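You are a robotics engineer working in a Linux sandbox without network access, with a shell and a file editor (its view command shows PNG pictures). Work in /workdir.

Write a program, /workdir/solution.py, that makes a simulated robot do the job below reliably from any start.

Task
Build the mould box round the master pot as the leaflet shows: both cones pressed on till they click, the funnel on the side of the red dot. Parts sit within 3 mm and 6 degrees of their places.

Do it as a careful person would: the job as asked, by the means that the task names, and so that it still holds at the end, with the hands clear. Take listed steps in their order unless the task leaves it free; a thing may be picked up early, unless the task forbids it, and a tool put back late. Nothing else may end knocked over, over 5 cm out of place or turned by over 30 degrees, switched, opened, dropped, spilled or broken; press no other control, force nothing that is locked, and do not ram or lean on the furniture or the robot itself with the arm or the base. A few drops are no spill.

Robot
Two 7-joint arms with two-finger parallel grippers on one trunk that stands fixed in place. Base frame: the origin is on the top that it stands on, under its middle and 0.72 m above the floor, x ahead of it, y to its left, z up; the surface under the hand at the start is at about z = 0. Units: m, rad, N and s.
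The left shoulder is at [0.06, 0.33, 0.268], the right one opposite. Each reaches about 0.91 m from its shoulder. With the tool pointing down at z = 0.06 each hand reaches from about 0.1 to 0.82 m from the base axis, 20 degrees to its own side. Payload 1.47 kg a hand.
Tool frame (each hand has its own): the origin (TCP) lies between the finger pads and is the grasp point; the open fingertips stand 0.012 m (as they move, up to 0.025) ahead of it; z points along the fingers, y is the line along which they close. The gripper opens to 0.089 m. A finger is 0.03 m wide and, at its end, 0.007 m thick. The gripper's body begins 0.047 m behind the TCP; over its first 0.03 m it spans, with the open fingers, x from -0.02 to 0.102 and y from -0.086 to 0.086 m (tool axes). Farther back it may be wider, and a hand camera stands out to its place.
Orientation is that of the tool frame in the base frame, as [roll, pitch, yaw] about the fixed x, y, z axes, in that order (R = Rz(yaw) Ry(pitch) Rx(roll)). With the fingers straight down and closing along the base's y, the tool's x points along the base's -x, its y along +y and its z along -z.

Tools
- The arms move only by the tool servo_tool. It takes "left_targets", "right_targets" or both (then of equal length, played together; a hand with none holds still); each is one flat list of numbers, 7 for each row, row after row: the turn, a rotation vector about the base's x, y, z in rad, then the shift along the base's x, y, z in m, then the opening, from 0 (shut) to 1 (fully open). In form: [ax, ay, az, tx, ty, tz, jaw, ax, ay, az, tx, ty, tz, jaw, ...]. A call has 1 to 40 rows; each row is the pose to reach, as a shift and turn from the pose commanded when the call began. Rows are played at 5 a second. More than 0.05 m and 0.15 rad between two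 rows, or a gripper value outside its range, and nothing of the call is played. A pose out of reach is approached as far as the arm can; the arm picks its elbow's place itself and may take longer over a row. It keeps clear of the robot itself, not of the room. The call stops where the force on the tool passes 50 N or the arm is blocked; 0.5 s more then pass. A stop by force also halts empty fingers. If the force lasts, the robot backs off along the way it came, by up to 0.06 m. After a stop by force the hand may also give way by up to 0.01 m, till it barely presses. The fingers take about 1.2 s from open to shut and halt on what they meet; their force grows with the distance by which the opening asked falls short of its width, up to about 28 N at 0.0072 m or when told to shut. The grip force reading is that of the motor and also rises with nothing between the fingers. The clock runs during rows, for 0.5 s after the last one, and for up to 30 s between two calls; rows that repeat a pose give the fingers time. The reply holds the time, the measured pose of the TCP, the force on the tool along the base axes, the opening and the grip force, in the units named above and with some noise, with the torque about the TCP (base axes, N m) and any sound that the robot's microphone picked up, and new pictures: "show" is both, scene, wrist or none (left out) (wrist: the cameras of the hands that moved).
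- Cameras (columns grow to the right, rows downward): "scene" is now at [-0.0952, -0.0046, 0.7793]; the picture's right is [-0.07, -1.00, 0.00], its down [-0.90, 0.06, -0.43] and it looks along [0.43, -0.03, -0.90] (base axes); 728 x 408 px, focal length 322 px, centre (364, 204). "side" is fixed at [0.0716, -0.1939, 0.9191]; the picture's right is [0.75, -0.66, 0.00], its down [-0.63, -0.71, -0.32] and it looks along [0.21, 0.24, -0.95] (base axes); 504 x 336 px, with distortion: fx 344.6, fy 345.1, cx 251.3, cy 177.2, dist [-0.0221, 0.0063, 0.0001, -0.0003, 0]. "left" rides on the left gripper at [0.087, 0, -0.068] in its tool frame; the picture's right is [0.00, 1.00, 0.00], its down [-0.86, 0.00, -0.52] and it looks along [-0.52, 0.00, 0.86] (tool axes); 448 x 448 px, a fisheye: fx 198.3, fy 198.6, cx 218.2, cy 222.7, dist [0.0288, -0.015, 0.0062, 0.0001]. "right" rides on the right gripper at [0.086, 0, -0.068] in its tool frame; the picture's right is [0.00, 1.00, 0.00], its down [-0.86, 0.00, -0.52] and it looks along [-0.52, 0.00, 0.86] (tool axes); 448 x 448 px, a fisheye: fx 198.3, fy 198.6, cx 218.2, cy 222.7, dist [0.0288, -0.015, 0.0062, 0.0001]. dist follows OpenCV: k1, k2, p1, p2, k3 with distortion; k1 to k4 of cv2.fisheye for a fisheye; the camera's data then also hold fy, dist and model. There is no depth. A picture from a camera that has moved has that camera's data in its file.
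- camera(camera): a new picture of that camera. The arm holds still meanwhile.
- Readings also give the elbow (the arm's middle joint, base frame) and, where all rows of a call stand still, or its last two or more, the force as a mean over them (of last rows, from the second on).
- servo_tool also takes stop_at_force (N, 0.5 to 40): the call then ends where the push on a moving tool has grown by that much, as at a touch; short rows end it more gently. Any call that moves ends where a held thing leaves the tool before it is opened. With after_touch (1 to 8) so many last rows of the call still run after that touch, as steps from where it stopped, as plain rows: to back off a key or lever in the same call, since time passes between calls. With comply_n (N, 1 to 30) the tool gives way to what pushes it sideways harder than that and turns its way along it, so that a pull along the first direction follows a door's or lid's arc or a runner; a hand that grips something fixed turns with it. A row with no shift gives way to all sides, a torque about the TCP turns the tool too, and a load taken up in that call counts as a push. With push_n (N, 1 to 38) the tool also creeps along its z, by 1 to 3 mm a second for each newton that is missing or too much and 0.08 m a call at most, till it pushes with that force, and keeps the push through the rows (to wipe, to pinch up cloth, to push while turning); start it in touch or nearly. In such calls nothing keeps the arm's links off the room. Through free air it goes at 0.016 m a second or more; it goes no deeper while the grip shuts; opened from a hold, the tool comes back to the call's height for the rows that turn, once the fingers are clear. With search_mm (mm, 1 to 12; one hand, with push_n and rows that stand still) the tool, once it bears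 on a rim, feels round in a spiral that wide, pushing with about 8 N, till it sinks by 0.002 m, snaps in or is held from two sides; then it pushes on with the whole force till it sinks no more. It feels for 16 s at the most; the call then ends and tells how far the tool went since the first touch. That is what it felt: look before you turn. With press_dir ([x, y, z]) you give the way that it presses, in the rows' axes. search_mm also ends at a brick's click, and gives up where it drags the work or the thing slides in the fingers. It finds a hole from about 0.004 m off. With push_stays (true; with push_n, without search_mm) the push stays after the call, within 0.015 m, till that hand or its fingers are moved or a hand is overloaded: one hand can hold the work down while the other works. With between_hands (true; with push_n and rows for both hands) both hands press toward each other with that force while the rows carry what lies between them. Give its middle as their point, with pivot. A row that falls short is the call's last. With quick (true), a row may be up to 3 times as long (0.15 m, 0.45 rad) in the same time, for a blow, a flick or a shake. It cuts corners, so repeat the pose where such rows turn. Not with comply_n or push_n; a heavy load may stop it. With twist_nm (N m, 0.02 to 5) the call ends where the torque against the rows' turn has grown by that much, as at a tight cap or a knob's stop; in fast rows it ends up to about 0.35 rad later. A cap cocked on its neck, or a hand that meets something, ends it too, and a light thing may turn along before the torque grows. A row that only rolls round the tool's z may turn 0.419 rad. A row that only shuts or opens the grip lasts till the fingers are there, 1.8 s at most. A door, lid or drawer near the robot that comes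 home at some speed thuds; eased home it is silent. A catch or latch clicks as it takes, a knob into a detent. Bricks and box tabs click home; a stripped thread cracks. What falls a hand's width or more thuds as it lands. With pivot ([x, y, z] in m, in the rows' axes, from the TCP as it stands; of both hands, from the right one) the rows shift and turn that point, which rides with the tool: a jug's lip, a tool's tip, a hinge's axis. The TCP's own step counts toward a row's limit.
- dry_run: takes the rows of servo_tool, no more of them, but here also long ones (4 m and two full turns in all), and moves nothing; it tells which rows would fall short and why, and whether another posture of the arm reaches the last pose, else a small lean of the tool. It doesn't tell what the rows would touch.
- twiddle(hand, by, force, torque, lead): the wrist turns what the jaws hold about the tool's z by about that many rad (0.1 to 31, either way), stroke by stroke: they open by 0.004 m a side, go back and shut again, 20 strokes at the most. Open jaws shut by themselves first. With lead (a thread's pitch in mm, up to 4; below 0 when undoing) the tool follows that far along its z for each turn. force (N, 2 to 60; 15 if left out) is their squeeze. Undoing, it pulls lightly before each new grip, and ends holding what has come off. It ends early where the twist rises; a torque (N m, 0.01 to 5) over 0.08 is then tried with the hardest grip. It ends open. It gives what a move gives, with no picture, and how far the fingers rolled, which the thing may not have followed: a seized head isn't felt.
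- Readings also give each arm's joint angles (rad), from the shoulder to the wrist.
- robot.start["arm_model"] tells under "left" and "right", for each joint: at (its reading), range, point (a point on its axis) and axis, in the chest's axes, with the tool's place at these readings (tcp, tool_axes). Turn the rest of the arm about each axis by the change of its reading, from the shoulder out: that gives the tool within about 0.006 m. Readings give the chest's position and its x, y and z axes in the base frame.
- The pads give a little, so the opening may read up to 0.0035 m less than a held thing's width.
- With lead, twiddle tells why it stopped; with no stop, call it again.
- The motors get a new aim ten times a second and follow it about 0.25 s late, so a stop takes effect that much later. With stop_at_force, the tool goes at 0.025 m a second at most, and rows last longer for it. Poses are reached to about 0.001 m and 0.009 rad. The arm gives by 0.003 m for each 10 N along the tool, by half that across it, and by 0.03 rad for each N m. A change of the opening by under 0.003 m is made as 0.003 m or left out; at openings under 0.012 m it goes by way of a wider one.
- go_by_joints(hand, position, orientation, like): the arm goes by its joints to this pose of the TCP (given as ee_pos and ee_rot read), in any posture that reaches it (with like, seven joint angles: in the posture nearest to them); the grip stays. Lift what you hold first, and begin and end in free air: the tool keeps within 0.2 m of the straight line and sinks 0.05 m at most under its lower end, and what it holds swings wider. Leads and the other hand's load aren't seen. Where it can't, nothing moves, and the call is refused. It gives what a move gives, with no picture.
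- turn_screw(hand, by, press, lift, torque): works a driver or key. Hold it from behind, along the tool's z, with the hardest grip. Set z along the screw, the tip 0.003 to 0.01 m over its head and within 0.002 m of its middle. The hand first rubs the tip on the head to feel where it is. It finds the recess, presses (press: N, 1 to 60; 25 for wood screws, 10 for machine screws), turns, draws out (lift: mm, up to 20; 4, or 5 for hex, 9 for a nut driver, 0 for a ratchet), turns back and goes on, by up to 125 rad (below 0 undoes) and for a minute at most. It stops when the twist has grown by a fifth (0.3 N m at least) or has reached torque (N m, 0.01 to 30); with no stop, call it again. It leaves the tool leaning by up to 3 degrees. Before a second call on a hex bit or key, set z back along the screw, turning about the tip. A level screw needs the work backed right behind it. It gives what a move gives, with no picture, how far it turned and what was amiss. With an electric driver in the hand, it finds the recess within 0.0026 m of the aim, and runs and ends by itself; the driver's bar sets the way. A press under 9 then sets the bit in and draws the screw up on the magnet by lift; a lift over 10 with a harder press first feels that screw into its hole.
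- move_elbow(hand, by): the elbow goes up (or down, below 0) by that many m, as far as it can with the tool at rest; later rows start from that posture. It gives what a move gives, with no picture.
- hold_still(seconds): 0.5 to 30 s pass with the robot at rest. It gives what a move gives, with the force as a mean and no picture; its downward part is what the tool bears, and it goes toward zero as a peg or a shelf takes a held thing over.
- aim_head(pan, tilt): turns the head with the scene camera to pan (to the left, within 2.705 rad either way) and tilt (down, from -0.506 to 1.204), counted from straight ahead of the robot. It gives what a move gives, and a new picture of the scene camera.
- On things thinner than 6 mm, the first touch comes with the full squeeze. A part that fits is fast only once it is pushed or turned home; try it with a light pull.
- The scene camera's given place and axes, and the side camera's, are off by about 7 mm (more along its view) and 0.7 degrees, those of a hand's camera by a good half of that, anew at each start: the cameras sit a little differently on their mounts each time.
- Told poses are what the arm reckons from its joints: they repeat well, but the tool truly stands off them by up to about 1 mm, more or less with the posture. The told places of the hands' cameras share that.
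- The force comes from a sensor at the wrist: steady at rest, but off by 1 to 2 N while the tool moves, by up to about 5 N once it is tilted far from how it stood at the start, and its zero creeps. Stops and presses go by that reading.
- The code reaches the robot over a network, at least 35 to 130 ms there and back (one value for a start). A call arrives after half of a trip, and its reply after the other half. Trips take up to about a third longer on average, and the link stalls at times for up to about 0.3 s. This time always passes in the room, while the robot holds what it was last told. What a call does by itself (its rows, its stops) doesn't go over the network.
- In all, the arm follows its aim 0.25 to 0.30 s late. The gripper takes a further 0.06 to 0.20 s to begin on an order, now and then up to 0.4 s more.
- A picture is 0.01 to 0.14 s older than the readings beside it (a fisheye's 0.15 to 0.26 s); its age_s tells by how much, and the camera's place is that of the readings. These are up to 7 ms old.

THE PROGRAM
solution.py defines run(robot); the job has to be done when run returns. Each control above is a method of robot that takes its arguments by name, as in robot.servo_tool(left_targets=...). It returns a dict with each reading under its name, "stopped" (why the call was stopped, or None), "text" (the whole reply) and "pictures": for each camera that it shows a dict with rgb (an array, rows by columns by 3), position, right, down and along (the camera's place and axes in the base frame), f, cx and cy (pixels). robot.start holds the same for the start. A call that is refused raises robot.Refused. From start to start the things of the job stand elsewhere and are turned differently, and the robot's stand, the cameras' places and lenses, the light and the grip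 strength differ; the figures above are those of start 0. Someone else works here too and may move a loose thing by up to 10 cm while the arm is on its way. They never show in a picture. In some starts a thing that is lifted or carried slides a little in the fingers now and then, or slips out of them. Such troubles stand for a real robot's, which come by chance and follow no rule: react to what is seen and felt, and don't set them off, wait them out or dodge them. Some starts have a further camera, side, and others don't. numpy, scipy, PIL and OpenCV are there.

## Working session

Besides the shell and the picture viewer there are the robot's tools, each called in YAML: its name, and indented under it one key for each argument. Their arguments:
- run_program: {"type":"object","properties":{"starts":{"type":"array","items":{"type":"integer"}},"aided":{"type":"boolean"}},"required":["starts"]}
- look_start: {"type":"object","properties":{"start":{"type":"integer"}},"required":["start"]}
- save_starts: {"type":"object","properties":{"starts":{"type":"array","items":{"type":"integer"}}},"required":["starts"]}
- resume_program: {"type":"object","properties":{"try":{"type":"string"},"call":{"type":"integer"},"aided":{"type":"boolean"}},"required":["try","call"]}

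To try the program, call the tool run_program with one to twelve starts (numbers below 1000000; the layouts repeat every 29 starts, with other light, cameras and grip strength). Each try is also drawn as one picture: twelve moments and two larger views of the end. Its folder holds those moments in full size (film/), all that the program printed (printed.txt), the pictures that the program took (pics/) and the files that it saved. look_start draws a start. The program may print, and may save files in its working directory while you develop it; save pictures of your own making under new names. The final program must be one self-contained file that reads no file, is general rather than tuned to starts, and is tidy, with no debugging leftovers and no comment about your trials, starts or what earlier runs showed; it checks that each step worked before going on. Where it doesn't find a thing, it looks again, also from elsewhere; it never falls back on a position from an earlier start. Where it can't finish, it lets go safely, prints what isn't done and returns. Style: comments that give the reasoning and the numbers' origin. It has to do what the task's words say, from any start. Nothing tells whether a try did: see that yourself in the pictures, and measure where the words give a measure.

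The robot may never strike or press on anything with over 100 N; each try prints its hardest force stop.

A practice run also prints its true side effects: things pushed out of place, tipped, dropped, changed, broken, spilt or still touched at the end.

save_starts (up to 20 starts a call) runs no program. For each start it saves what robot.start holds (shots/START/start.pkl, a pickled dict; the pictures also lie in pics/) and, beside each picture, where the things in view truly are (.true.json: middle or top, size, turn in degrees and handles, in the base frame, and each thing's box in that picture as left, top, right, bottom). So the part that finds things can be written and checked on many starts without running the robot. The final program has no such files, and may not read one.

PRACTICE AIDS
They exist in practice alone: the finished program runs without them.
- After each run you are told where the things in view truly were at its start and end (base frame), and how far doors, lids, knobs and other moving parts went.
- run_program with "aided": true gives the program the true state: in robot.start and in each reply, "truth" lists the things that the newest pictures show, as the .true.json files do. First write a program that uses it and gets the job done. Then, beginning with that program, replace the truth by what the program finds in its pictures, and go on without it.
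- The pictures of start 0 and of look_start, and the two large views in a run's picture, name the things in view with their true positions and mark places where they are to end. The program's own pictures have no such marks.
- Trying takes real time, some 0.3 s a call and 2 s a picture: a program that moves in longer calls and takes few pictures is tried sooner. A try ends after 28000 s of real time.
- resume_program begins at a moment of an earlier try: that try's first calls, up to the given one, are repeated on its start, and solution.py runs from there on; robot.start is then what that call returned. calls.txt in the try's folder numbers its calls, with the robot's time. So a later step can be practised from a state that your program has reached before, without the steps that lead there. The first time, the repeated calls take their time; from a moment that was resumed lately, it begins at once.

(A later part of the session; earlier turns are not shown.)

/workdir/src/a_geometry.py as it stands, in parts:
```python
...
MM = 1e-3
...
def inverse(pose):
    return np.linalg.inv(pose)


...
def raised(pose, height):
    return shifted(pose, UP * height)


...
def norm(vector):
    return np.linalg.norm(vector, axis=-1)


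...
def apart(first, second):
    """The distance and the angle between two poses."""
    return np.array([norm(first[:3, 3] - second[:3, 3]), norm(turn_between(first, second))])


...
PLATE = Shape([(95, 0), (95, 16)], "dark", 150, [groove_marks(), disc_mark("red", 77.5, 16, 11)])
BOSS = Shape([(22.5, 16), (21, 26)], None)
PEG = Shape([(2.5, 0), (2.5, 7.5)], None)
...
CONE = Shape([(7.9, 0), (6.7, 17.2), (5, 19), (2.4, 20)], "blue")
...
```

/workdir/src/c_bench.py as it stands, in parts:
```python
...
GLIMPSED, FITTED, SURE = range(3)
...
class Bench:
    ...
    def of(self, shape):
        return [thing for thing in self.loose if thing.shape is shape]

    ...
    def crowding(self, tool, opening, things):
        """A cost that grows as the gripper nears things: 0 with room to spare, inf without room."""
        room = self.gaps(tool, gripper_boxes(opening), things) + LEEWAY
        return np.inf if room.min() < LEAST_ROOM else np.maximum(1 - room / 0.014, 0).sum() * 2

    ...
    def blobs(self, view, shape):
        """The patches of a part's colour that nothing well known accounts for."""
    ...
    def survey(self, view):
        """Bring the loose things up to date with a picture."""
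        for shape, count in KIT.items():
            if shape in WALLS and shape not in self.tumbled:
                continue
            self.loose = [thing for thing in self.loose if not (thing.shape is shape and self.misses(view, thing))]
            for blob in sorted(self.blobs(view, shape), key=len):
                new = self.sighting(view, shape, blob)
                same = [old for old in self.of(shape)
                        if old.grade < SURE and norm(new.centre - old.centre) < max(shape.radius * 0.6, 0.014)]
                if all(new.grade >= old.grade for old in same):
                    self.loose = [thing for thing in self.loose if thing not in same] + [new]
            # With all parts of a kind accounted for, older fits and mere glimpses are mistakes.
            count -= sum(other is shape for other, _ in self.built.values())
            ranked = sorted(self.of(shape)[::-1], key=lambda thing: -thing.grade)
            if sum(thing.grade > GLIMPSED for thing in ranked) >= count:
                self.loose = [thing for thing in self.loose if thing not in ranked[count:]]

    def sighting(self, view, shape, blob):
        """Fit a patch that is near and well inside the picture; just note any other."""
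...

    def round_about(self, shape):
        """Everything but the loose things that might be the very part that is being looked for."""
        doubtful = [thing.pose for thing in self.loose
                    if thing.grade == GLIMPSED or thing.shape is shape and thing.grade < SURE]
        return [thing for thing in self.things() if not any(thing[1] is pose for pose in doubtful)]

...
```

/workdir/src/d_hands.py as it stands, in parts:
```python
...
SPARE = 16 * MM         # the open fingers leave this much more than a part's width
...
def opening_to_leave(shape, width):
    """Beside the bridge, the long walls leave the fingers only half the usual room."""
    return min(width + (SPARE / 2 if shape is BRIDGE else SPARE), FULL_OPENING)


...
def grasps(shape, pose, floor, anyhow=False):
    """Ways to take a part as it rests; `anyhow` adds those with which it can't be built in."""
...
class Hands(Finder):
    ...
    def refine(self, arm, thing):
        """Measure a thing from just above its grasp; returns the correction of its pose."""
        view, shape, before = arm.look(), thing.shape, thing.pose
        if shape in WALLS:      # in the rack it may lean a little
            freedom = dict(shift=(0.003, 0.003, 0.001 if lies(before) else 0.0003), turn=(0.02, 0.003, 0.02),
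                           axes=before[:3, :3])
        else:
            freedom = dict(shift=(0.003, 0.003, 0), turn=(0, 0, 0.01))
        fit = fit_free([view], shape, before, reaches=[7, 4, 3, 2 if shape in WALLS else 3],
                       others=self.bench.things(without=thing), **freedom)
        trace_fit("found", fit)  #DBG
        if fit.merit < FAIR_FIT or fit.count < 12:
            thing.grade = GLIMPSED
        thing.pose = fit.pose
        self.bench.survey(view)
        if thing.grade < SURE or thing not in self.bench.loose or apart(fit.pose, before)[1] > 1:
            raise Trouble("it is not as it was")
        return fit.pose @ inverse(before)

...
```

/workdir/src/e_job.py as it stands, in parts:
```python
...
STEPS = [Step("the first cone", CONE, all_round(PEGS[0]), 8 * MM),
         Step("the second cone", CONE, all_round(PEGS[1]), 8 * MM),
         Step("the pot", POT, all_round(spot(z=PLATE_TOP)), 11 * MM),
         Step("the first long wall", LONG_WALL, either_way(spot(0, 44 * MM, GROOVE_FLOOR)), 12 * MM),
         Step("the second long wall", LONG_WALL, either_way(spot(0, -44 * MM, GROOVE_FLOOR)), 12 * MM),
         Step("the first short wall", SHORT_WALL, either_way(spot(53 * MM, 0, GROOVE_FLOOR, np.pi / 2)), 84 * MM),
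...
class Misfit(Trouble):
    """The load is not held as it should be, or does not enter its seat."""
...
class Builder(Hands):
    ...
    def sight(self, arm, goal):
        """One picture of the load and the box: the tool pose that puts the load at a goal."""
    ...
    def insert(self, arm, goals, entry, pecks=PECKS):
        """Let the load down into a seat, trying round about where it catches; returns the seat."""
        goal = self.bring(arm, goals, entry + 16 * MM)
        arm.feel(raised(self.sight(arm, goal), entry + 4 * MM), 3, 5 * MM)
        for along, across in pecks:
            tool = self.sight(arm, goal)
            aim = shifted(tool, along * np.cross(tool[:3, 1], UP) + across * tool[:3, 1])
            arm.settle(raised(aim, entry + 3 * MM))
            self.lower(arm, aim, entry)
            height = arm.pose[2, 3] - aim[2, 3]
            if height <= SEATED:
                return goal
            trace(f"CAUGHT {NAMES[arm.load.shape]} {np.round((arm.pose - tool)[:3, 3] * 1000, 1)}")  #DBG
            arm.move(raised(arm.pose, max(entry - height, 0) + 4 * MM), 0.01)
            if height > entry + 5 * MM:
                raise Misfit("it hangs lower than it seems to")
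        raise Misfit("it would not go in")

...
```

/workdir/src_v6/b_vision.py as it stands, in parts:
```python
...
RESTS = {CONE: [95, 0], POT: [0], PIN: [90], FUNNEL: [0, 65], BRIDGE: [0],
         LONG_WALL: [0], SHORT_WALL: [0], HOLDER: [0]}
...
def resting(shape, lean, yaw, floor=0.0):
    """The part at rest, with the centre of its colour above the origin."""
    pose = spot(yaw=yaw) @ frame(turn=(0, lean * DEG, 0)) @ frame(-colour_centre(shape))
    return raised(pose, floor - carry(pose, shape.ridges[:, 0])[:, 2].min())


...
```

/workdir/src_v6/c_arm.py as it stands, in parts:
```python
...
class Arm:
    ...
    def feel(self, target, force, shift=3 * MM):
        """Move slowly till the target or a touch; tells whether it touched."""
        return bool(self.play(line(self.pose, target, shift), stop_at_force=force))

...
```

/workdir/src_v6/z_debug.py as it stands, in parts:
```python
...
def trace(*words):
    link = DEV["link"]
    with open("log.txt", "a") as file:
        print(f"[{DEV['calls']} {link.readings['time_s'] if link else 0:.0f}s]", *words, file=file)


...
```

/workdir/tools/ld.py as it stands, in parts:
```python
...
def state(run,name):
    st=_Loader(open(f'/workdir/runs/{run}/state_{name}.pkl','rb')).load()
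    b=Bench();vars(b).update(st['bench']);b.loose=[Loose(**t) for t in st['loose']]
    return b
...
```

```bash
cd /workdir && cat > /tmp/e2.py <<'EOF'
from tools.edit import *
sub('c_bench.py', '''            for blob in sorted(self.blobs(view, shape), key=len):
                new = self.sighting(view, shape, blob)
                same = [old for old in self.of(shape)
                        if old.grade < SURE and norm(new.centre - old.centre) < max(shape.radius * 0.6, 0.014)]
''', '''            vague = [thing for thing in self.loose if thing.grade == GLIMPSED]      # these may be 3 cm off
            for blob in sorted(self.blobs(view, shape), key=len):
                new = self.sighting(view, shape, blob)
                same = [old for old in self.of(shape) if old.grade < SURE and norm(new.centre - old.centre)
                        < max(shape.radius * 0.6, 0.03 if old in vague and new.grade > GLIMPSED else 0.014)]
''')
sub('c_bench.py', '''    def round_about(self, shape):
''', '''    def round_about(self, shape, without=None):
''')
sub('c_bench.py', '''        return [thing for thing in self.things() if not any(''', '''        return [thing for thing in self.things(without) if not any(''')
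sub('d_hands.py', '''                       others=self.bench.things(without=thing), **freedom)''', '''                       others=self.bench.round_about(shape, without=thing), **freedom)''')
sub('e_job.py', '''        arm.feel(raised(self.sight(arm, goal), entry + 4 * MM), 3, 5 * MM)
''', '''        above = raised(self.sight(arm, goal), entry + 4 * MM)
        if arm.feel(above, 3, 5 * MM) and arm.feel(above, 5):       # once may be the sensor's error
            trace("EARLY", np.round((arm.pose - above)[:3, 3] * 1000, 1))  #DBG
            raise Misfit("it hangs lower than it seems to")
''')
EOF
python3 /tmp/e2.py && ./build.sh exp/full.py && cat > /tmp/f1.py <<'EOF'
import sys
sys.path[:0]=['/workdir','/workdir/tools']
from ld import *
import glob
run=os.path.basename(sorted(glob.glob('/workdir/runs/044_start11[1]*'))[0])
for n,step in enumerate(STEPS):
    name='prepared' if n==0 else f'built{n}'
    b=state(run,name)
    things=[t for t in b.things() if t[0] in (PLATE,BOSS,PEG) or any(t[0] is s and apart(t[1],b.plate@p)[0]<1e-6 for s,p in b.built.values())]
    goal=b.plate@step.seats[0]
    rest=resting(step.shape,RESTS[step.shape][0] if step.shape is not CONE else 0,0)
    out={}
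    for g in grasps(step.shape,rest,0):
        if g.opening<g.width+0.9*SPARE and g.opening<0.088: continue
        place=goal@inverse(rest)@g.tool
        loc=inverse(rest)@g.tool
        c=b.crowding(place,opening_to_leave(step.shape,g.width),things)
        out.setdefault(round(g.cost,1),[]).append(round(float(c),1))
    print(step.name,{k:(min(v),sum(np.isfinite(v)),len(v)) for k,v in sorted(out.items())[:12]})
EOF
python3 /tmp/f1.py | sed 's/np.float64//g; s/np.int64//g'
```

```text
the first cone {(0.0): (0.7, (14), 24), (0.5): (1.7, (8), 24)}
the second cone {(0.0): (0.7, (14), 24), (0.5): (1.7, (8), 24)}
the pot {(0.0): (0.0, (16), 24), (0.5): (0.0, (16), 24), (1.0): (0.0, (16), 24), (1.5): (0.0, (16), 24), (2.0): (0.0, (16), 24), (2.5): (0.1, (16), 24)}
the first long wall {(0.0): (0.7, (2), 2), (0.5): (1.1, (2), 2), (0.6): (0.5, (4), 4), (1.0): (1.0, (2), 2), (1.1): (0.0, (8), 8), (1.5): (1.5, (2), 2), (1.6): (0.0, (12), 12), (2.0): (1.3, (2), 2), (2.1): (0.0, (12), 12), (2.2): (0.0, (4), 4), (2.5): (1.4, (2), 2), (2.6): (0.0, (12), 12)}
the second long wall {(0.0): (0.7, (2), 2), (0.5): (1.1, (2), 2), (0.6): (0.5, (4), 4), (1.0): (1.0, (2), 2), (1.1): (0.0, (8), 8), (1.5): (1.5, (2), 2), (1.6): (0.0, (12), 12), (2.0): (1.3, (2), 2), (2.1): (0.0, (12), 12), (2.2): (0.0, (4), 4), (2.5): (1.4, (2), 2), (2.6): (0.0, (12), 12)}
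the first short wall {(0.0): (0.2, (2), 2), (0.5): (0.0, (6), 6), (1.0): (0.2, (6), 10), (1.5): (0.1, (4), 10), (2.0): (0.8, (2), 8), (2.5): (inf, (0), 4)}
the second short wall {(0.0): (0.2, (2), 2), (0.5): (0.0, (6), 6), (1.0): (0.2, (6), 10), (1.5): (0.1, (4), 10), (2.0): (0.8, (2), 8), (2.5): (inf, (0), 4)}
the bridge {(0.0): (2.0, (2), 2), (0.5): (2.0, (2), 2), (0.6): (2.0, (4), 4), (1.0): (2.0, (2), 2), (1.1): (2.0, (4), 4), (1.2): (3.1, (4), 4), (1.5): (2.0, (2), 2), (1.6): (2.0, (4), 4), (1.7): (3.5, (4), 4), (2.0): (2.0, (2), 2), (2.1): (2.0, (4), 4), (2.2): (3.3, (4), 4)}
the weight pin {(0.0): (0.1, (1), 2), (0.5): (0.5, (1), 2), (1.0): (inf, (0), 2), (1.5): (inf, (0), 2)}
the funnel {(0.0): (0.0, (14), 24), (0.5): (0.0, (12), 24), (1.0): (0.0, (12), 24), (1.5): (0.0, (12), 24), (2.0): (0.0, (12), 24), (2.5): (0.0, (10), 24)}
```

run_program:
  starts: [114,125,131,85,121,132,133,134,135,136,137,138]
  aided: true

```text
start 114: the program ran to its end; ended at 995 s after 717 calls; force stops 0; side effects: none; picture: runs/048_start114/film.png
truly, at the start (base frame, m): master pot middle [0.118, 0.093, 0.024], turned -109.0 degrees; long wall middle [0.207, 0.315, 0.046], turned -90.0 degrees; short wall middle [0.317, 0.315, 0.046], turned -90.0 degrees; long wall middle [0.262, 0.315, 0.046], turned -90.0 degrees; short wall middle [0.372, 0.315, 0.046], turned -90.0 degrees; pouring bridge middle [0.086, -0.065, 0.012], turned -96.0 degrees; weight pin middle [0.237, -0.091, 0.01], turned 174.0 degrees; small funnel middle [0.481, -0.105, 0.021], turned 171.0 degrees; register cone middle [0.183, 0.103, 0.007], turned -70.0 degrees; register cone middle [0.179, 0.029, 0.007], turned 100.0 degrees; mould box leaflet middle [0.533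, 0.179, 0.128], turned -93.0 degrees
truly, at the end (base frame, m): master pot middle [0.286, 0.101, 0.04], turned -123.0 degrees; long wall middle [0.243, 0.1, 0.046], turned -90.0 degrees; short wall middle [0.287, 0.047, 0.046], turned -180.0 degrees; long wall middle [0.331, 0.1, 0.046], turned -90.0 degrees; short wall middle [0.287, 0.153, 0.046], turned 0.0 degrees; pouring bridge middle [0.288, 0.099, 0.084], turned -90.0 degrees; weight pin middle [0.288, 0.099, 0.094], turned -170.0 degrees; small funnel middle [0.288, 0.064, 0.104], turned -167.0 degrees; register cone middle [0.26, 0.136, 0.026], turned -28.0 degrees; register cone middle [0.314, 0.064, 0.026], turned -60.0 degrees; spiral plate middle [0.246, -0.798, 0.013], turned -100.0 degrees
The mould box is built.
finished, real 1136s

start 125: the program ran to its end; ended at 608 s after 482 calls; force stops 0; side effects: none; picture: runs/048_start125/film.png
truly, at the start (base frame, m): master pot middle [0.19, -0.091, 0.024], turned -113.0 degrees; long wall middle [0.257, 0.215, 0.046], turned -90.0 degrees; short wall middle [0.367, 0.215, 0.046], turned -90.0 degrees; long wall middle [0.312, 0.215, 0.046], turned -90.0 degrees; short wall middle [0.422, 0.215, 0.046], turned -90.0 degrees; pouring bridge middle [0.386, -0.18, 0.012], turned -161.0 degrees; weight pin middle [0.166, 0.043, 0.01], turned -150.0 degrees; small funnel middle [0.479, 0.022, 0.021], turned -168.0 degrees; register cone middle [0.443, -0.293, 0.007], turned 169.0 degrees; register cone middle [0.399, -0.108, 0.007], turned -35.0 degrees; mould box leaflet middle [0.631, 0.018, 0.128], turned -89.0 degrees; sliding pin middle [0.327, -0.515, 0.016], turned -83.0 degrees; votive mould middle [0.417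, -0.54, 0.025], turned 90.0 degrees
truly, at the end (base frame, m): master pot middle [0.336, 0.0, 0.04], turned -118.0 degrees; long wall middle [0.293, 0.001, 0.046], turned -90.0 degrees; short wall middle [0.337, -0.053, 0.046], turned -180.0 degrees; long wall middle [0.381, 0.001, 0.046], turned -90.0 degrees; short wall middle [0.337, 0.053, 0.046], turned -180.0 degrees; pouring bridge middle [0.338, 0.001, 0.084], turned -90.0 degrees; weight pin middle [0.337, 0.001, 0.094], turned -137.0 degrees; small funnel middle [0.338, -0.035, 0.104], turned 180.0 degrees; register cone middle [0.31, 0.036, 0.026], turned -41.0 degrees; register cone middle [0.364, -0.036, 0.026], turned 155.0 degrees
The mould box is built.
finished, real 709s

start 131: the program ran to its end; ended at 679 s after 492 calls; force stops 0; side effects: none; picture: runs/048_start131/film.png
truly, at the start (base frame, m): master pot middle [0.097, 0.183, 0.024], turned 33.0 degrees; long wall middle [0.207, 0.315, 0.046], turned -90.0 degrees; short wall middle [0.317, 0.315, 0.046], turned -90.0 degrees; long wall middle [0.262, 0.315, 0.046], turned -90.0 degrees; short wall middle [0.372, 0.315, 0.046], turned -90.0 degrees; pouring bridge middle [0.376, -0.129, 0.012], turned 71.0 degrees; weight pin middle [0.145, 0.039, 0.01], turned 0.0 degrees; small funnel middle [0.079, -0.142, 0.021], turned 68.0 degrees; register cone middle [0.178, 0.143, 0.007], turned -57.0 degrees; register cone middle [0.095, 0.078, 0.007], turned 133.0 degrees; mould box leaflet middle [0.531, 0.156, 0.128], turned -87.0 degrees
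truly, at the end (base frame, m): master pot middle [0.287, 0.1, 0.04], turned 4.0 degrees; long wall middle [0.243, 0.1, 0.046], turned -90.0 degrees; short wall middle [0.287, 0.047, 0.046], turned -180.0 degrees; long wall middle [0.331, 0.1, 0.046], turned -90.0 degrees; short wall middle [0.287, 0.153, 0.046], turned 0.0 degrees; pouring bridge middle [0.287, 0.101, 0.084], turned -90.0 degrees; weight pin middle [0.288, 0.101, 0.094], turned -9.0 degrees; small funnel middle [0.287, 0.064, 0.104], turned 111.0 degrees; register cone middle [0.314, 0.064, 0.026], turned -49.0 degrees; register cone middle [0.26, 0.136, 0.026], turned -34.0 degrees; spiral plate middle [0.246, -0.798, 0.013], turned -100.0 degrees
The mould box is built.
finished, real 755s

start 85: the program ran to its end; ended at 664 s after 500 calls; force stops 0; side effects: none; picture: runs/048_start85/film.png
truly, at the start (base frame, m): master pot middle [0.118, 0.093, 0.024], turned -109.0 degrees; long wall middle [0.207, 0.315, 0.046], turned -90.0 degrees; short wall middle [0.317, 0.315, 0.046], turned -90.0 degrees; long wall middle [0.262, 0.315, 0.046], turned -90.0 degrees; short wall middle [0.372, 0.315, 0.046], turned -90.0 degrees; pouring bridge middle [0.086, -0.065, 0.012], turned -96.0 degrees; weight pin middle [0.237, -0.091, 0.01], turned 174.0 degrees; small funnel middle [0.481, -0.105, 0.021], turned 171.0 degrees; register cone middle [0.183, 0.103, 0.007], turned -70.0 degrees; register cone middle [0.179, 0.029, 0.007], turned 100.0 degrees; mould box leaflet middle [0.533, 0.18, 0.128], turned -93.0 degrees
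truly, at the end (base frame, m): master pot middle [0.287, 0.101, 0.04], turned -129.0 degrees; long wall middle [0.243, 0.1, 0.046], turned -90.0 degrees; short wall middle [0.287, 0.047, 0.046], turned 180.0 degrees; long wall middle [0.331, 0.1, 0.046], turned -90.0 degrees; short wall middle [0.287, 0.153, 0.046], turned 0.0 degrees; pouring bridge middle [0.287, 0.099, 0.084], turned -90.0 degrees; weight pin middle [0.287, 0.099, 0.094], turned -168.0 degrees; small funnel middle [0.287, 0.063, 0.104], turned 146.0 degrees; register cone middle [0.26, 0.136, 0.026], turned -50.0 degrees; register cone middle [0.314, 0.064, 0.026], turned -58.0 degrees; spiral plate middle [0.246, -0.798, 0.013], turned -100.0 degrees
The mould box is built.
finished, real 796s

start 121: the program ran to its end; ended at 616 s after 473 calls; force stops 0; side effects: none; picture: runs/048_start121/film.png
truly, at the start (base frame, m): master pot middle [0.285, -0.229, 0.024], turned 58.0 degrees; long wall middle [0.257, 0.165, 0.046], turned -90.0 degrees; short wall middle [0.367, 0.165, 0.046], turned -90.0 degrees; long wall middle [0.312, 0.165, 0.046], turned -90.0 degrees; short wall middle [0.422, 0.165, 0.046], turned -90.0 degrees; pouring bridge middle [0.433, -0.207, 0.012], turned -92.0 degrees; weight pin middle [0.396, -0.344, 0.01], turned -2.0 degrees; small funnel middle [0.141, -0.266, 0.021], turned 56.0 degrees; register cone middle [0.323, 0.063, 0.007], turned -20.0 degrees; register cone middle [0.572, -0.225, 0.007], turned 42.0 degrees; mould box leaflet middle [0.622, 0.045, 0.128], turned -88.0 degrees; votive mould middle [0.417, -0.59, 0.025], turned 90.0 degrees; sliding pin middle [0.327, -0.565, 0.016], turned -83.0 degrees; sliding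 pin middle [0.327, -0.62, 0.016], turned -87.0 degrees; sliding pin middle [0.267, -0.565, 0.016], turned -91.0 degrees; votive stand leaflet middle [0.621, -0.75, 0.128], turned -90.0 degrees
truly, at the end (base frame, m): master pot middle [0.336, -0.05, 0.04], turned 74.0 degrees; long wall middle [0.293, -0.05, 0.046], turned -90.0 degrees; short wall middle [0.337, -0.103, 0.046], turned -180.0 degrees; long wall middle [0.381, -0.05, 0.046], turned -90.0 degrees; short wall middle [0.337, 0.003, 0.046], turned -180.0 degrees; pouring bridge middle [0.336, -0.05, 0.084], turned -90.0 degrees; weight pin middle [0.336, -0.049, 0.094], turned -8.0 degrees; small funnel middle [0.337, -0.086, 0.104], turned 100.0 degrees; register cone middle [0.364, -0.086, 0.026], turned -39.0 degrees; register cone middle [0.31, -0.014, 0.026], turned -24.0 degrees
The mould box is built.
finished, real 699s

start 132: the program ran to its end; ended at 695 s after 519 calls; force stops 0; side effects: none; picture: runs/048_start132/film.png
truly, at the start (base frame, m): master pot middle [0.211, -0.132, 0.024], turned 115.0 degrees; long wall middle [0.207, 0.265, 0.046], turned -90.0 degrees; short wall middle [0.317, 0.265, 0.046], turned -90.0 degrees; long wall middle [0.262, 0.265, 0.046], turned -90.0 degrees; short wall middle [0.372, 0.265, 0.046], turned -90.0 degrees; pouring bridge middle [0.398, -0.181, 0.012], turned -132.0 degrees; weight pin middle [0.043, -0.155, 0.01], turned -75.0 degrees; small funnel middle [0.148, -0.053, 0.021], turned -22.0 degrees; register cone middle [0.171, 0.125, 0.007], turned -155.0 degrees; register cone middle [0.199, 0.083, 0.007], turned 110.0 degrees; mould box leaflet middle [0.548, 0.141, 0.128], turned -82.0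 degrees
truly, at the end (base frame, m): master pot middle [0.287, 0.05, 0.04], turned 117.0 degrees; long wall middle [0.243, 0.05, 0.046], turned -90.0 degrees; short wall middle [0.287, -0.003, 0.046], turned -180.0 degrees; long wall middle [0.331, 0.05, 0.046], turned -90.0 degrees; short wall middle [0.287, 0.103, 0.046], turned 0.0 degrees; pouring bridge middle [0.288, 0.051, 0.084], turned -90.0 degrees; weight pin middle [0.288, 0.051, 0.094], turned -13.0 degrees; small funnel middle [0.288, 0.014, 0.104], turned 35.0 degrees; register cone middle [0.26, 0.086, 0.026], turned -49.0 degrees; register cone middle [0.314, 0.014, 0.026], turned -6.0 degrees; spiral plate middle [0.246, -0.848, 0.013], turned -100.0 degrees
The mould box is built.
finished, real 815s

start 133: the program ran to its end; ended at 728 s after 550 calls; force stops 0; side effects: none; picture: runs/048_start133/film.png
truly, at the start (base frame, m): master pot middle [0.184, 0.224, 0.024], turned 101.0 degrees; long wall middle [0.257, 0.365, 0.046], turned -90.0 degrees; short wall middle [0.367, 0.365, 0.046], turned -90.0 degrees; long wall middle [0.312, 0.365, 0.046], turned -90.0 degrees; short wall middle [0.422, 0.365, 0.046], turned -90.0 degrees; pouring bridge middle [0.226, -0.203, 0.012], turned 111.0 degrees; weight pin middle [0.162, 0.014, 0.01], turned -37.0 degrees; small funnel middle [0.24, 0.029, 0.021], turned -44.0 degrees; register cone middle [0.228, 0.152, 0.007], turned -177.0 degrees; register cone middle [0.203, 0.113, 0.007], turned -49.0 degrees; mould box leaflet middle [0.566, 0.136, 0.128], turned -95.0 degrees
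truly, at the end (base frame, m): master pot middle [0.337, 0.15, 0.04], turned 82.0 degrees; long wall middle [0.293, 0.15, 0.046], turned -90.0 degrees; short wall middle [0.337, 0.097, 0.046], turned 180.0 degrees; long wall middle [0.381, 0.15, 0.046], turned -90.0 degrees; short wall middle [0.337, 0.203, 0.046], turned 180.0 degrees; pouring bridge middle [0.338, 0.15, 0.084], turned -90.0 degrees; weight pin middle [0.338, 0.15, 0.094], turned -22.0 degrees; small funnel middle [0.338, 0.113, 0.104], turned -13.0 degrees; register cone middle [0.364, 0.114, 0.026], turned -83.0 degrees; register cone middle [0.31, 0.186, 0.026], turned -45.0 degrees
The mould box is built.
finished, real 827s

start 134: the program ran to its end; ended at 392 s after 222 calls; force stops 0; side effects: none; picture: runs/048_start134/film.png
truly, at the start (base frame, m): master pot middle [0.177, -0.315, 0.024], turned -86.0 degrees; long wall middle [0.157, 0.265, 0.046], turned -90.0 degrees; short wall middle [0.267, 0.265, 0.046], turned -90.0 degrees; long wall middle [0.212, 0.265, 0.046], turned -90.0 degrees; short wall middle [0.322, 0.265, 0.046], turned -90.0 degrees; pouring bridge middle [0.314, -0.211, 0.012], turned -122.0 degrees; weight pin middle [0.344, 0.06, 0.01], turned 57.0 degrees; small funnel middle [0.072, 0.081, 0.021], turned -9.0 degrees; register cone middle [0.094, 0.213, 0.007], turned 165.0 degrees; mould box leaflet middle [0.531, 0.079, 0.128], turned -88.0 degrees
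truly, at the end (base frame, m): master pot middle [0.177, -0.315, 0.024], turned -86.0 degrees; long wall middle [0.157, 0.265, 0.046], turned -90.0 degrees; short wall middle [0.267, 0.265, 0.046], turned -90.0 degrees; long wall middle [0.212, 0.265, 0.046], turned -90.0 degrees; short wall middle [0.322, 0.265, 0.046], turned -90.0 degrees; pouring bridge middle [0.314, -0.211, 0.012], turned -122.0 degrees; weight pin middle [0.344, 0.06, 0.01], turned 57.0 degrees; small funnel middle [0.441, -0.229, 0.021], turned -84.0 degrees; register cone middle [0.264, 0.014, 0.026], turned -65.0 degrees; register cone middle [0.017, 0.061, 0.007], turned 32.0 degrees; spiral plate middle [0.196, -0.848, 0.013], turned -100.0 degrees; votive lid middle [0.24, 0.87, 0.015], turned -70.0 degrees; votive candle middle [0.24, 0.97, 0.027], turned 90.0 degrees
Stopped at the second cone: no way to take it was found.
Not in place: the second cone, the pot, the first long wall, the second long wall, the first short wall, the second short wall, the bridge, the weight pin, the funnel.
finished, real 468s

start 135: the program ran to its end; ended at 969 s after 627 calls; force stops 0; side effects: none; picture: runs/048_start135/film.png
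truly, at the start (base frame, m): master pot middle [0.097, 0.071, 0.024], turned -16.0 degrees; long wall middle [0.207, 0.315, 0.046], turned -90.0 degrees; short wall middle [0.317, 0.315, 0.046], turned -90.0 degrees; long wall middle [0.262, 0.315, 0.046], turned -90.0 degrees; short wall middle [0.372, 0.315, 0.046], turned -90.0 degrees; pouring bridge middle [0.393, -0.016, 0.012], turned 48.0 degrees; weight pin middle [0.105, -0.107, 0.01], turned 59.0 degrees; small funnel middle [0.137, 0.167, 0.021], turned -18.0 degrees; register cone middle [0.381, -0.136, 0.007], turned -36.0 degrees; register cone middle [0.283, -0.226, 0.007], turned -149.0 degrees; mould box leaflet middle [0.568, 0.131, 0.128], turned -91.0 degrees
truly, at the end (base frame, m): master pot middle [0.288, 0.1, 0.04], turned -49.0 degrees; long wall middle [0.202, 0.315, 0.046], turned -90.0 degrees; short wall middle [0.317, 0.315, 0.046], turned -90.0 degrees; long wall middle [0.249, 0.223, 0.019], turned -113.0 degrees; short wall middle [0.372, 0.315, 0.046], turned -90.0 degrees; pouring bridge middle [0.349, -0.063, 0.012], turned 48.0 degrees; weight pin middle [0.143, -0.069, 0.01], turned 59.0 degrees; small funnel middle [0.42, -0.16, 0.021], turned -78.0 degrees; register cone middle [0.314, 0.064, 0.026], turned -60.0 degrees; register cone middle [0.26, 0.136, 0.026], turned 129.0 degrees; mould box leaflet middle [0.568, 0.131, 0.128], turned -91.0 degrees
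Stopped at the first long wall: the right arm has no clear way out.
Not in place: the first long wall, the second long wall, the first short wall, the second short wall, the bridge, the weight pin, the funnel.
finished, real 1047s

start 136: the program ran to its end; ended at 688 s after 502 calls; force stops 0; side effects: none; picture: runs/048_start136/film.png
truly, at the start (base frame, m): master pot middle [0.095, 0.035, 0.024], turned -18.0 degrees; long wall middle [0.157, 0.265, 0.046], turned -90.0 degrees; short wall middle [0.267, 0.265, 0.046], turned -90.0 degrees; long wall middle [0.212, 0.265, 0.046], turned -90.0 degrees; short wall middle [0.322, 0.265, 0.046], turned -90.0 degrees; pouring bridge middle [0.375, -0.217, 0.012], turned -175.0 degrees; weight pin middle [0.272, -0.097, 0.01], turned 44.0 degrees; small funnel middle [0.117, -0.115, 0.021], turned 82.0 degrees; register cone middle [0.389, 0.028, 0.007], turned -55.0 degrees; register cone middle [0.103, -0.029, 0.007], turned -94.0 degrees; mould box leaflet middle [0.521, 0.079, 0.128], turned -90.0 degrees
truly, at the end (base frame, m): master pot middle [0.237, 0.051, 0.04], turned -46.0 degrees; long wall middle [0.193, 0.05, 0.046], turned -90.0 degrees; short wall middle [0.237, -0.003, 0.046], turned 180.0 degrees; long wall middle [0.281, 0.05, 0.046], turned -90.0 degrees; short wall middle [0.237, 0.103, 0.046], turned 180.0 degrees; pouring bridge middle [0.237, 0.05, 0.084], turned -90.0 degrees; weight pin middle [0.237, 0.05, 0.094], turned -120.0 degrees; small funnel middle [0.237, 0.014, 0.104], turned 114.0 degrees; register cone middle [0.21, 0.086, 0.026], turned -116.0 degrees; register cone middle [0.264, 0.014, 0.026], turned 54.0 degrees; spiral plate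 middle [0.196, -0.848, 0.013], turned -100.0 degrees; votive lid middle [0.24, 0.87, 0.015], turned -70.0 degrees; votive candle middle [0.24, 0.97, 0.027], turned 90.0 degrees
The mould box is built.
finished, real 811s

start 137: the program ran to its end; ended at 577 s after 533 calls; force stops 0; side effects: none; picture: runs/048_start137/film.png
truly, at the start (base frame, m): master pot middle [0.428, 0.037, 0.024], turned -35.0 degrees; long wall middle [0.207, 0.215, 0.046], turned -90.0 degrees; short wall middle [0.317, 0.215, 0.046], turned -90.0 degrees; long wall middle [0.262, 0.215, 0.046], turned -90.0 degrees; short wall middle [0.372, 0.215, 0.046], turned -90.0 degrees; pouring bridge middle [0.168, -0.322, 0.012], turned -90.0 degrees; weight pin middle [0.115, 0.032, 0.01], turned -46.0 degrees; small funnel middle [0.177, -0.167, 0.021], turned 4.0 degrees; register cone middle [0.153, 0.18, 0.007], turned 146.0 degrees; register cone middle [0.446, -0.047, 0.007], turned 152.0 degrees; mould box leaflet middle [0.58, 0.009, 0.128], turned -90.0 degrees
truly, at the end (base frame, m): master pot middle [0.286, 0.0, 0.04], turned -30.0 degrees; long wall middle [0.243, 0.0, 0.046], turned -90.0 degrees; short wall middle [0.287, -0.053, 0.046], turned 180.0 degrees; long wall middle [0.331, 0.0, 0.046], turned -90.0 degrees; short wall middle [0.287, 0.053, 0.046], turned 180.0 degrees; pouring bridge middle [0.168, -0.322, 0.012], turned -90.0 degrees; weight pin middle [0.115, 0.032, 0.01], turned -46.0 degrees; small funnel middle [0.38, -0.18, 0.021], turned 20.0 degrees; register cone middle [0.26, 0.036, 0.026], turned -47.0 degrees; register cone middle [0.314, -0.036, 0.026], turned -58.0 degrees; votive mould middle [0.367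, -0.54, 0.025], turned 90.0 degrees; mould box leaflet middle [0.58, 0.009, 0.128], turned -90.0 degrees; spiral plate middle [0.246, -0.898, 0.013], turned -100.0 degrees
Stopped at the bridge: the left arm has no clear way out.
Not in place: the bridge, the weight pin, the funnel.
finished, real 760s

start 138: the program ran to its end; ended at 890 s after 624 calls; force stops 0; side effects: none; picture: runs/048_start138/film.png
truly, at the start (base frame, m): master pot middle [0.264, -0.125, 0.024], turned -95.0 degrees; long wall middle [0.257, 0.215, 0.046], turned -90.0 degrees; short wall middle [0.367, 0.215, 0.046], turned -90.0 degrees; long wall middle [0.312, 0.215, 0.046], turned -90.0 degrees; short wall middle [0.422, 0.215, 0.046], turned -90.0 degrees; pouring bridge middle [0.081, -0.156, 0.012], turned 133.0 degrees; weight pin middle [0.473, -0.153, 0.01], turned -95.0 degrees; small funnel middle [0.158, 0.059, 0.021], turned -62.0 degrees; register cone middle [0.425, -0.34, 0.007], turned -165.0 degrees; register cone middle [0.377, -0.165, 0.007], turned -156.0 degrees; mould box leaflet middle [0.597, 0.106, 0.128], turned -94.0 degrees; sliding pin middle [0.327, -0.515, 0.016], turned -83.0 degrees; votive mould middle [0.417, -0.54, 0.025], turned 90.0 degrees; sliding pin middle [0.267, -0.515, 0.016], turned -91.0 degrees
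truly, at the end (base frame, m): master pot middle [0.337, 0.0, 0.04], turned -89.0 degrees; long wall middle [0.293, 0.0, 0.046], turned -90.0 degrees; short wall middle [0.337, 0.053, 0.046], turned 0.0 degrees; long wall middle [0.381, 0.0, 0.046], turned -90.0 degrees; short wall middle [0.337, -0.053, 0.046], turned -180.0 degrees; pouring bridge middle [0.338, 0.001, 0.084], turned -90.0 degrees; weight pin middle [0.338, 0.001, 0.094], turned -23.0 degrees; small funnel middle [0.338, -0.036, 0.104], turned -40.0 degrees; register cone middle [0.31, 0.036, 0.026], turned 137.0 degrees; register cone middle [0.364, -0.036, 0.026], turned 149.0 degrees
The mould box is built.
finished, real 925s
```

```bash
cd /workdir; grep -vE "fit (sure|plate)|route vias" runs/048_start134/log.txt | cut -c1-230 | head -120
```

```text
[5 12s] scene [238.  48.   0.] yaw-90.0 lean0.0 [241.6 258.5   0. ] yaw-90.9 lean0.0 [442.  71.   0.] yaw2.5 lean0.0
[18 30s] calibrated left 3 [236.7  50.    0. ] yaw-90.3 lean0.0 [ 2.  -5.3 -4.9 -0.3  2.4  5.  -8.3 -0.4 -0.7] 0.89
[20 38s] park left [-0.087 -0.611  0.063  2.295  0.038  1.457 -0.047]
[34 61s] calibrated right 3 [238.   50.1   0. ] yaw-90.1 lean0.0 [-2.1  0.  -1.1  1.2 -2.4  1.6 -2.3  3.8  2.1] 0.91
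[34 61s] rack [240.3 265.6   0. ] yaw-89.9 lean0.0 0.68
[34 61s] map BRIDGE[ 313 -212] l0 y-122 g1 e[-1 -1  0] | PIN[344  59] l90 y-33 g2 e[ 0 -1  0] | CONE[93 14] l95 y-163 g1 e[-1  1  0] | HOLDER[ 212 -220] l0 y180 g1 | POT[ 179 -308] l0 y81 g0 | CONE[ 96 212] l95 y159 g0 | FUNNEL[72
[34 61s] CHECKPOINT prepared real 70s
[34 61s] ===== the first cone
[38 70s] map POT[ 175 -306] l0 y103 g0 | BRIDGE[ 316 -212] l0 y-122 g1 e[ 2 -1  0] | CONE[95 14] l95 y-162 g2 e[1 1 0] ; all: BCCFHPP
[38 70s]    4 picks
[38 70s] no plan: refused 0
[38 70s]    160 picks
[40 70s] plan right pick [96 14 29] h15 t-15 open 32 place [ 241 -130   29] h15 t-15 refused 0
[43 82s]    fit found: x [-0.1 -0.8 -0.   0.  -0.  -2.8] swell -0.1 merit 0.96 n 35
[50 91s] gripped 0.0 of 16; off [ 0.5 -0.6 -0.7] F [ 0.1 -0.1  0. ]
[51 92s] TROUBLE the fingers did not close on it
[54 96s] map FUNNEL[72 82] l0 y5 g1 e[0 1 0] | CONE[18 59] l95 y148 g0 | CONE[ 96 214] l95 y137 g0 ; all: BCCFHPP
[58 104s] map FUNNEL[73 80] l0 y6 g1 e[ 1 -1  0] | CONE[21 53] l95 y67 g0 | CONE[ 95 213] l95 y166 g1 e[1 0 0] ; all: BCCFHPP
[68 128s] park right [ 0.01  -0.611 -0.009  2.293 -0.002  1.459  0.003]
[70 135s]    tumbled: [0.58 0.61 0.64 0.46] [105 210   9] h-14 t-85
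[70 135s]    fit tumbled: x [-0.1  0.2  0.7  1.   3.5 -0.6] swell -0.2 merit 1.01 n 109
[70 135s] map CONE[ 95 213] l95 y166 g2 e[1 0 1] ; all: BCCFHPP
[70 135s]    4 picks
[70 135s] park left [ 0.    -0.609  0.     2.292  0.     1.461  0.   ]
[72 144s] park right [ 0.    -0.614  0.002  2.297  0.     1.456 -0.002]
[74 151s] no plan: refused 2
[74 151s]    314 picks
[74 151s] park left [ 0.    -0.607  0.002  2.29   0.002  1.463  0.003]
[78 162s] plan right pick [ 95 212  30] h45 t25 open 39 place [ 240 -130   29] h120 t25 refused 0
[81 171s]    fit found: x [-1.3 -0.1 -0.   0.   0.  -2.8] swell -0.5 merit 0.68 n 37
[88 180s] gripped 22.7 of 23; off [0.1 0.2 0.2] F [-0.2 -0.2  0.8]
[92 190s] put down [-0.3  0.5  0.3]
[97 194s] map POT[ 177 -316] l0 y-0 g1 e[ 0 -1  0] | BRIDGE[ 315 -211] l0 y-122 g2 e[1 0 0] | CONE[ 240 -128] l95 y87 g2 e[0 1 0] | HOLDER[ 213 -220] l0 y180 g1 ; all: BCCFHPP
[97 194s]    24 picks
[99 194s] plan right pick [ 241 -116   27] h87 t-5 open 31 place [248  39  56] h135 t66 refused 0
[102 204s]    fit found: x [ 0.1 -1.3 -0.   0.  -0.  -0.7] swell -0.2 merit 0.90 n 36
[106 211s] gripped 15.1 of 15; off [-0.2  0.1 -0.5] F [0.1 0.2 0. ]
[110 219s] put down [-0.1 -0.7 -0.4]
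[115 224s] map FUNNEL[72 81] l0 y3 g1 e[0 0 0] | CONE[19 59] l95 y144 g0 | CONE[243  45] l0 y-8 g2 e[ 0  0 -1] ; all: BCCFHPP
[115 224s]    192 picks
[115 224s] unwind right [ 2.508 -0.757 -1.871  2.442  0.611  0.77  -2.231]
[117 232s] park right [ 0.197 -0.625 -0.145  2.297 -0.079  1.461  0.084]
[121 238s] plan right pick [243  45  57] h142 t0 open 31 place [264  14  47] h135 t-0 refused 0
[124 245s]    fit found: x [ 1.3 -0.6  0.   0.  -0.  -0. ] swell 0.1 merit 0.94 n 36
[130 253s] gripped 15.1 of 15; off [-1.1  0.  -0.6] F [-0.1  0.  -0.1]
[135 257s]    fit held: x [-0.2  0.5 -0.   0.5  0.3 -0.  -0. ] swell 0.5 merit 0.63 n 31
[138 259s]    fit held: x [-0.2  0.6 -0.   0.4 -0.8 -0.  -0. ] swell 0.5 merit 0.56 n 31
[142 263s] DEPTH CONE 3 N [ 0.6 -0.4  3.6]
[143 265s] press 15 False [-0.2 -4.5  9.9]
[144 267s]    reply: None {'heard': 'snap'}
[144 267s] press 20 True [-3.8 -7.2 17.5]
[150 272s]    fit seated: x [ 0.8 -0.2  0.5 -0.6  0.5 -0. ] swell 0.1 merit 0.92 n 36
[150 272s]    foot [0.8 0.  0.5 0.8 0.  0.5] 1
[150 272s] CHECKPOINT built1 real 316s
[150 272s] ===== the second cone
[154 279s] map HOLDER[ 212 -220] l0 y180 g1 | FUNNEL[73 82] l0 y5 g1 e[1 1 0] | CONE[18 61] l95 y127 g2 e[1 0 0] ; all: BCFHPP
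[154 279s]    0 picks
[154 279s] no plan: refused 0
[154 279s]    0 picks
[154 279s] no plan: refused 0
[158 284s] map FUNNEL[72 82] l0 y-2 g2 e[0 1 0] | CONE[18 62] l95 y127 g2 e[1 1 0] ; all: BCFHPP
[158 284s]    766 picks
[160 284s] plan right pick [74 85 50] h58 t-15 open 56 place [ 440 -226   50] h88 t-15 refused 0
[164 306s]    fit found: x [ 0.3 -0.7 -0.   0.  -0.  -0. ] swell 0.0 merit 0.76 n 79
[171 315s] gripped 39.6 of 40; off [-0.1 -0.8 -0.1] F [ 0.   0.2 -0.2]
[175 324s] put down [ 0.4  0.4 -0. ]
[180 329s] map FUNNEL[ 441 -229] l0 y20 g1 e[0 0 0] ; all: BCFHPP
[180 329s]    0 picks
[180 329s] no plan: refused 0
[180 329s]    0 picks
[180 329s] no plan: refused 0
[180 329s] TROUBLE no way to take it was found
[183 333s] map CONE[18 62] l95 y127 g0 | FUNNEL[ 441 -229] l0 y4 g1 e[0 0 0] ; all: BCFHPP
[188 346s] map CONE[18 61] l95 y127 g2 e[1 0 0] ; all: BCFHPP
[188 346s]    0 picks
[188 346s] no plan: refused 0
[188 346s]    0 picks
[188 346s] no plan: refused 0
[188 346s] TROUBLE no way to take it was found
[191 351s] map CONE[18 61] l95 y126 g2 e[1 0 0] ; all: BCFHPP
[191 351s]    0 picks
[191 351s] no plan: refused 0
[191 351s]    0 picks
[191 351s] no plan: refused 0
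[191 351s] TROUBLE no way to take it was found
[194 355s] map CONE[18 61] l95 y127 g2 e[1 0 0] ; all: BCFHPP
[194 355s]    0 picks
[194 355s] no plan: refused 0
[194 355s]    0 picks
[194 355s] no plan: refused 0
[194 355s] TROUBLE no way to take it was found
[197 358s] map CONE[18 61] l95 y126 g2 e[1 0 0] ; all: BCFHPP
[197 358s]    0 picks
[197 358s] no plan: refused 0
[197 358s]    0 picks
[197 358s] no plan: refused 0
[197 358s] TROUBLE no way to take it was found
[200 361s] map  ; all: BCFHPP
[200 361s]    0 picks
[200 361s] no plan: refused 0
[200 361s]    0 picks
[200 361s] no plan: refused 0
[200 361s] TROUBLE no way to take it was found
[203 364s] map  ; all: BCFHPP
[203 364s]    0 picks
[203 364s] no plan: refused 0
[203 364s]    0 picks
[203 364s] no plan: refused 0
[203 364s] TROUBLE no way to take it was found
[206 368s] map CONE[18 61] l95 y127 g2 e[1 0 0] ; all: BCFHPP
[206 368s]    0 picks
[206 368s] no plan: refused 0
[206 368s]    0 picks
[206 368s] no plan: refused 0
[206 368s] TROUBLE no way to take it was found
[209 371s] map  ; all: BCFHPP
[209 371s]    0 picks
[209 371s] no plan: refused 0
[209 371s]    0 picks
[209 371s] no plan: refused 0
```

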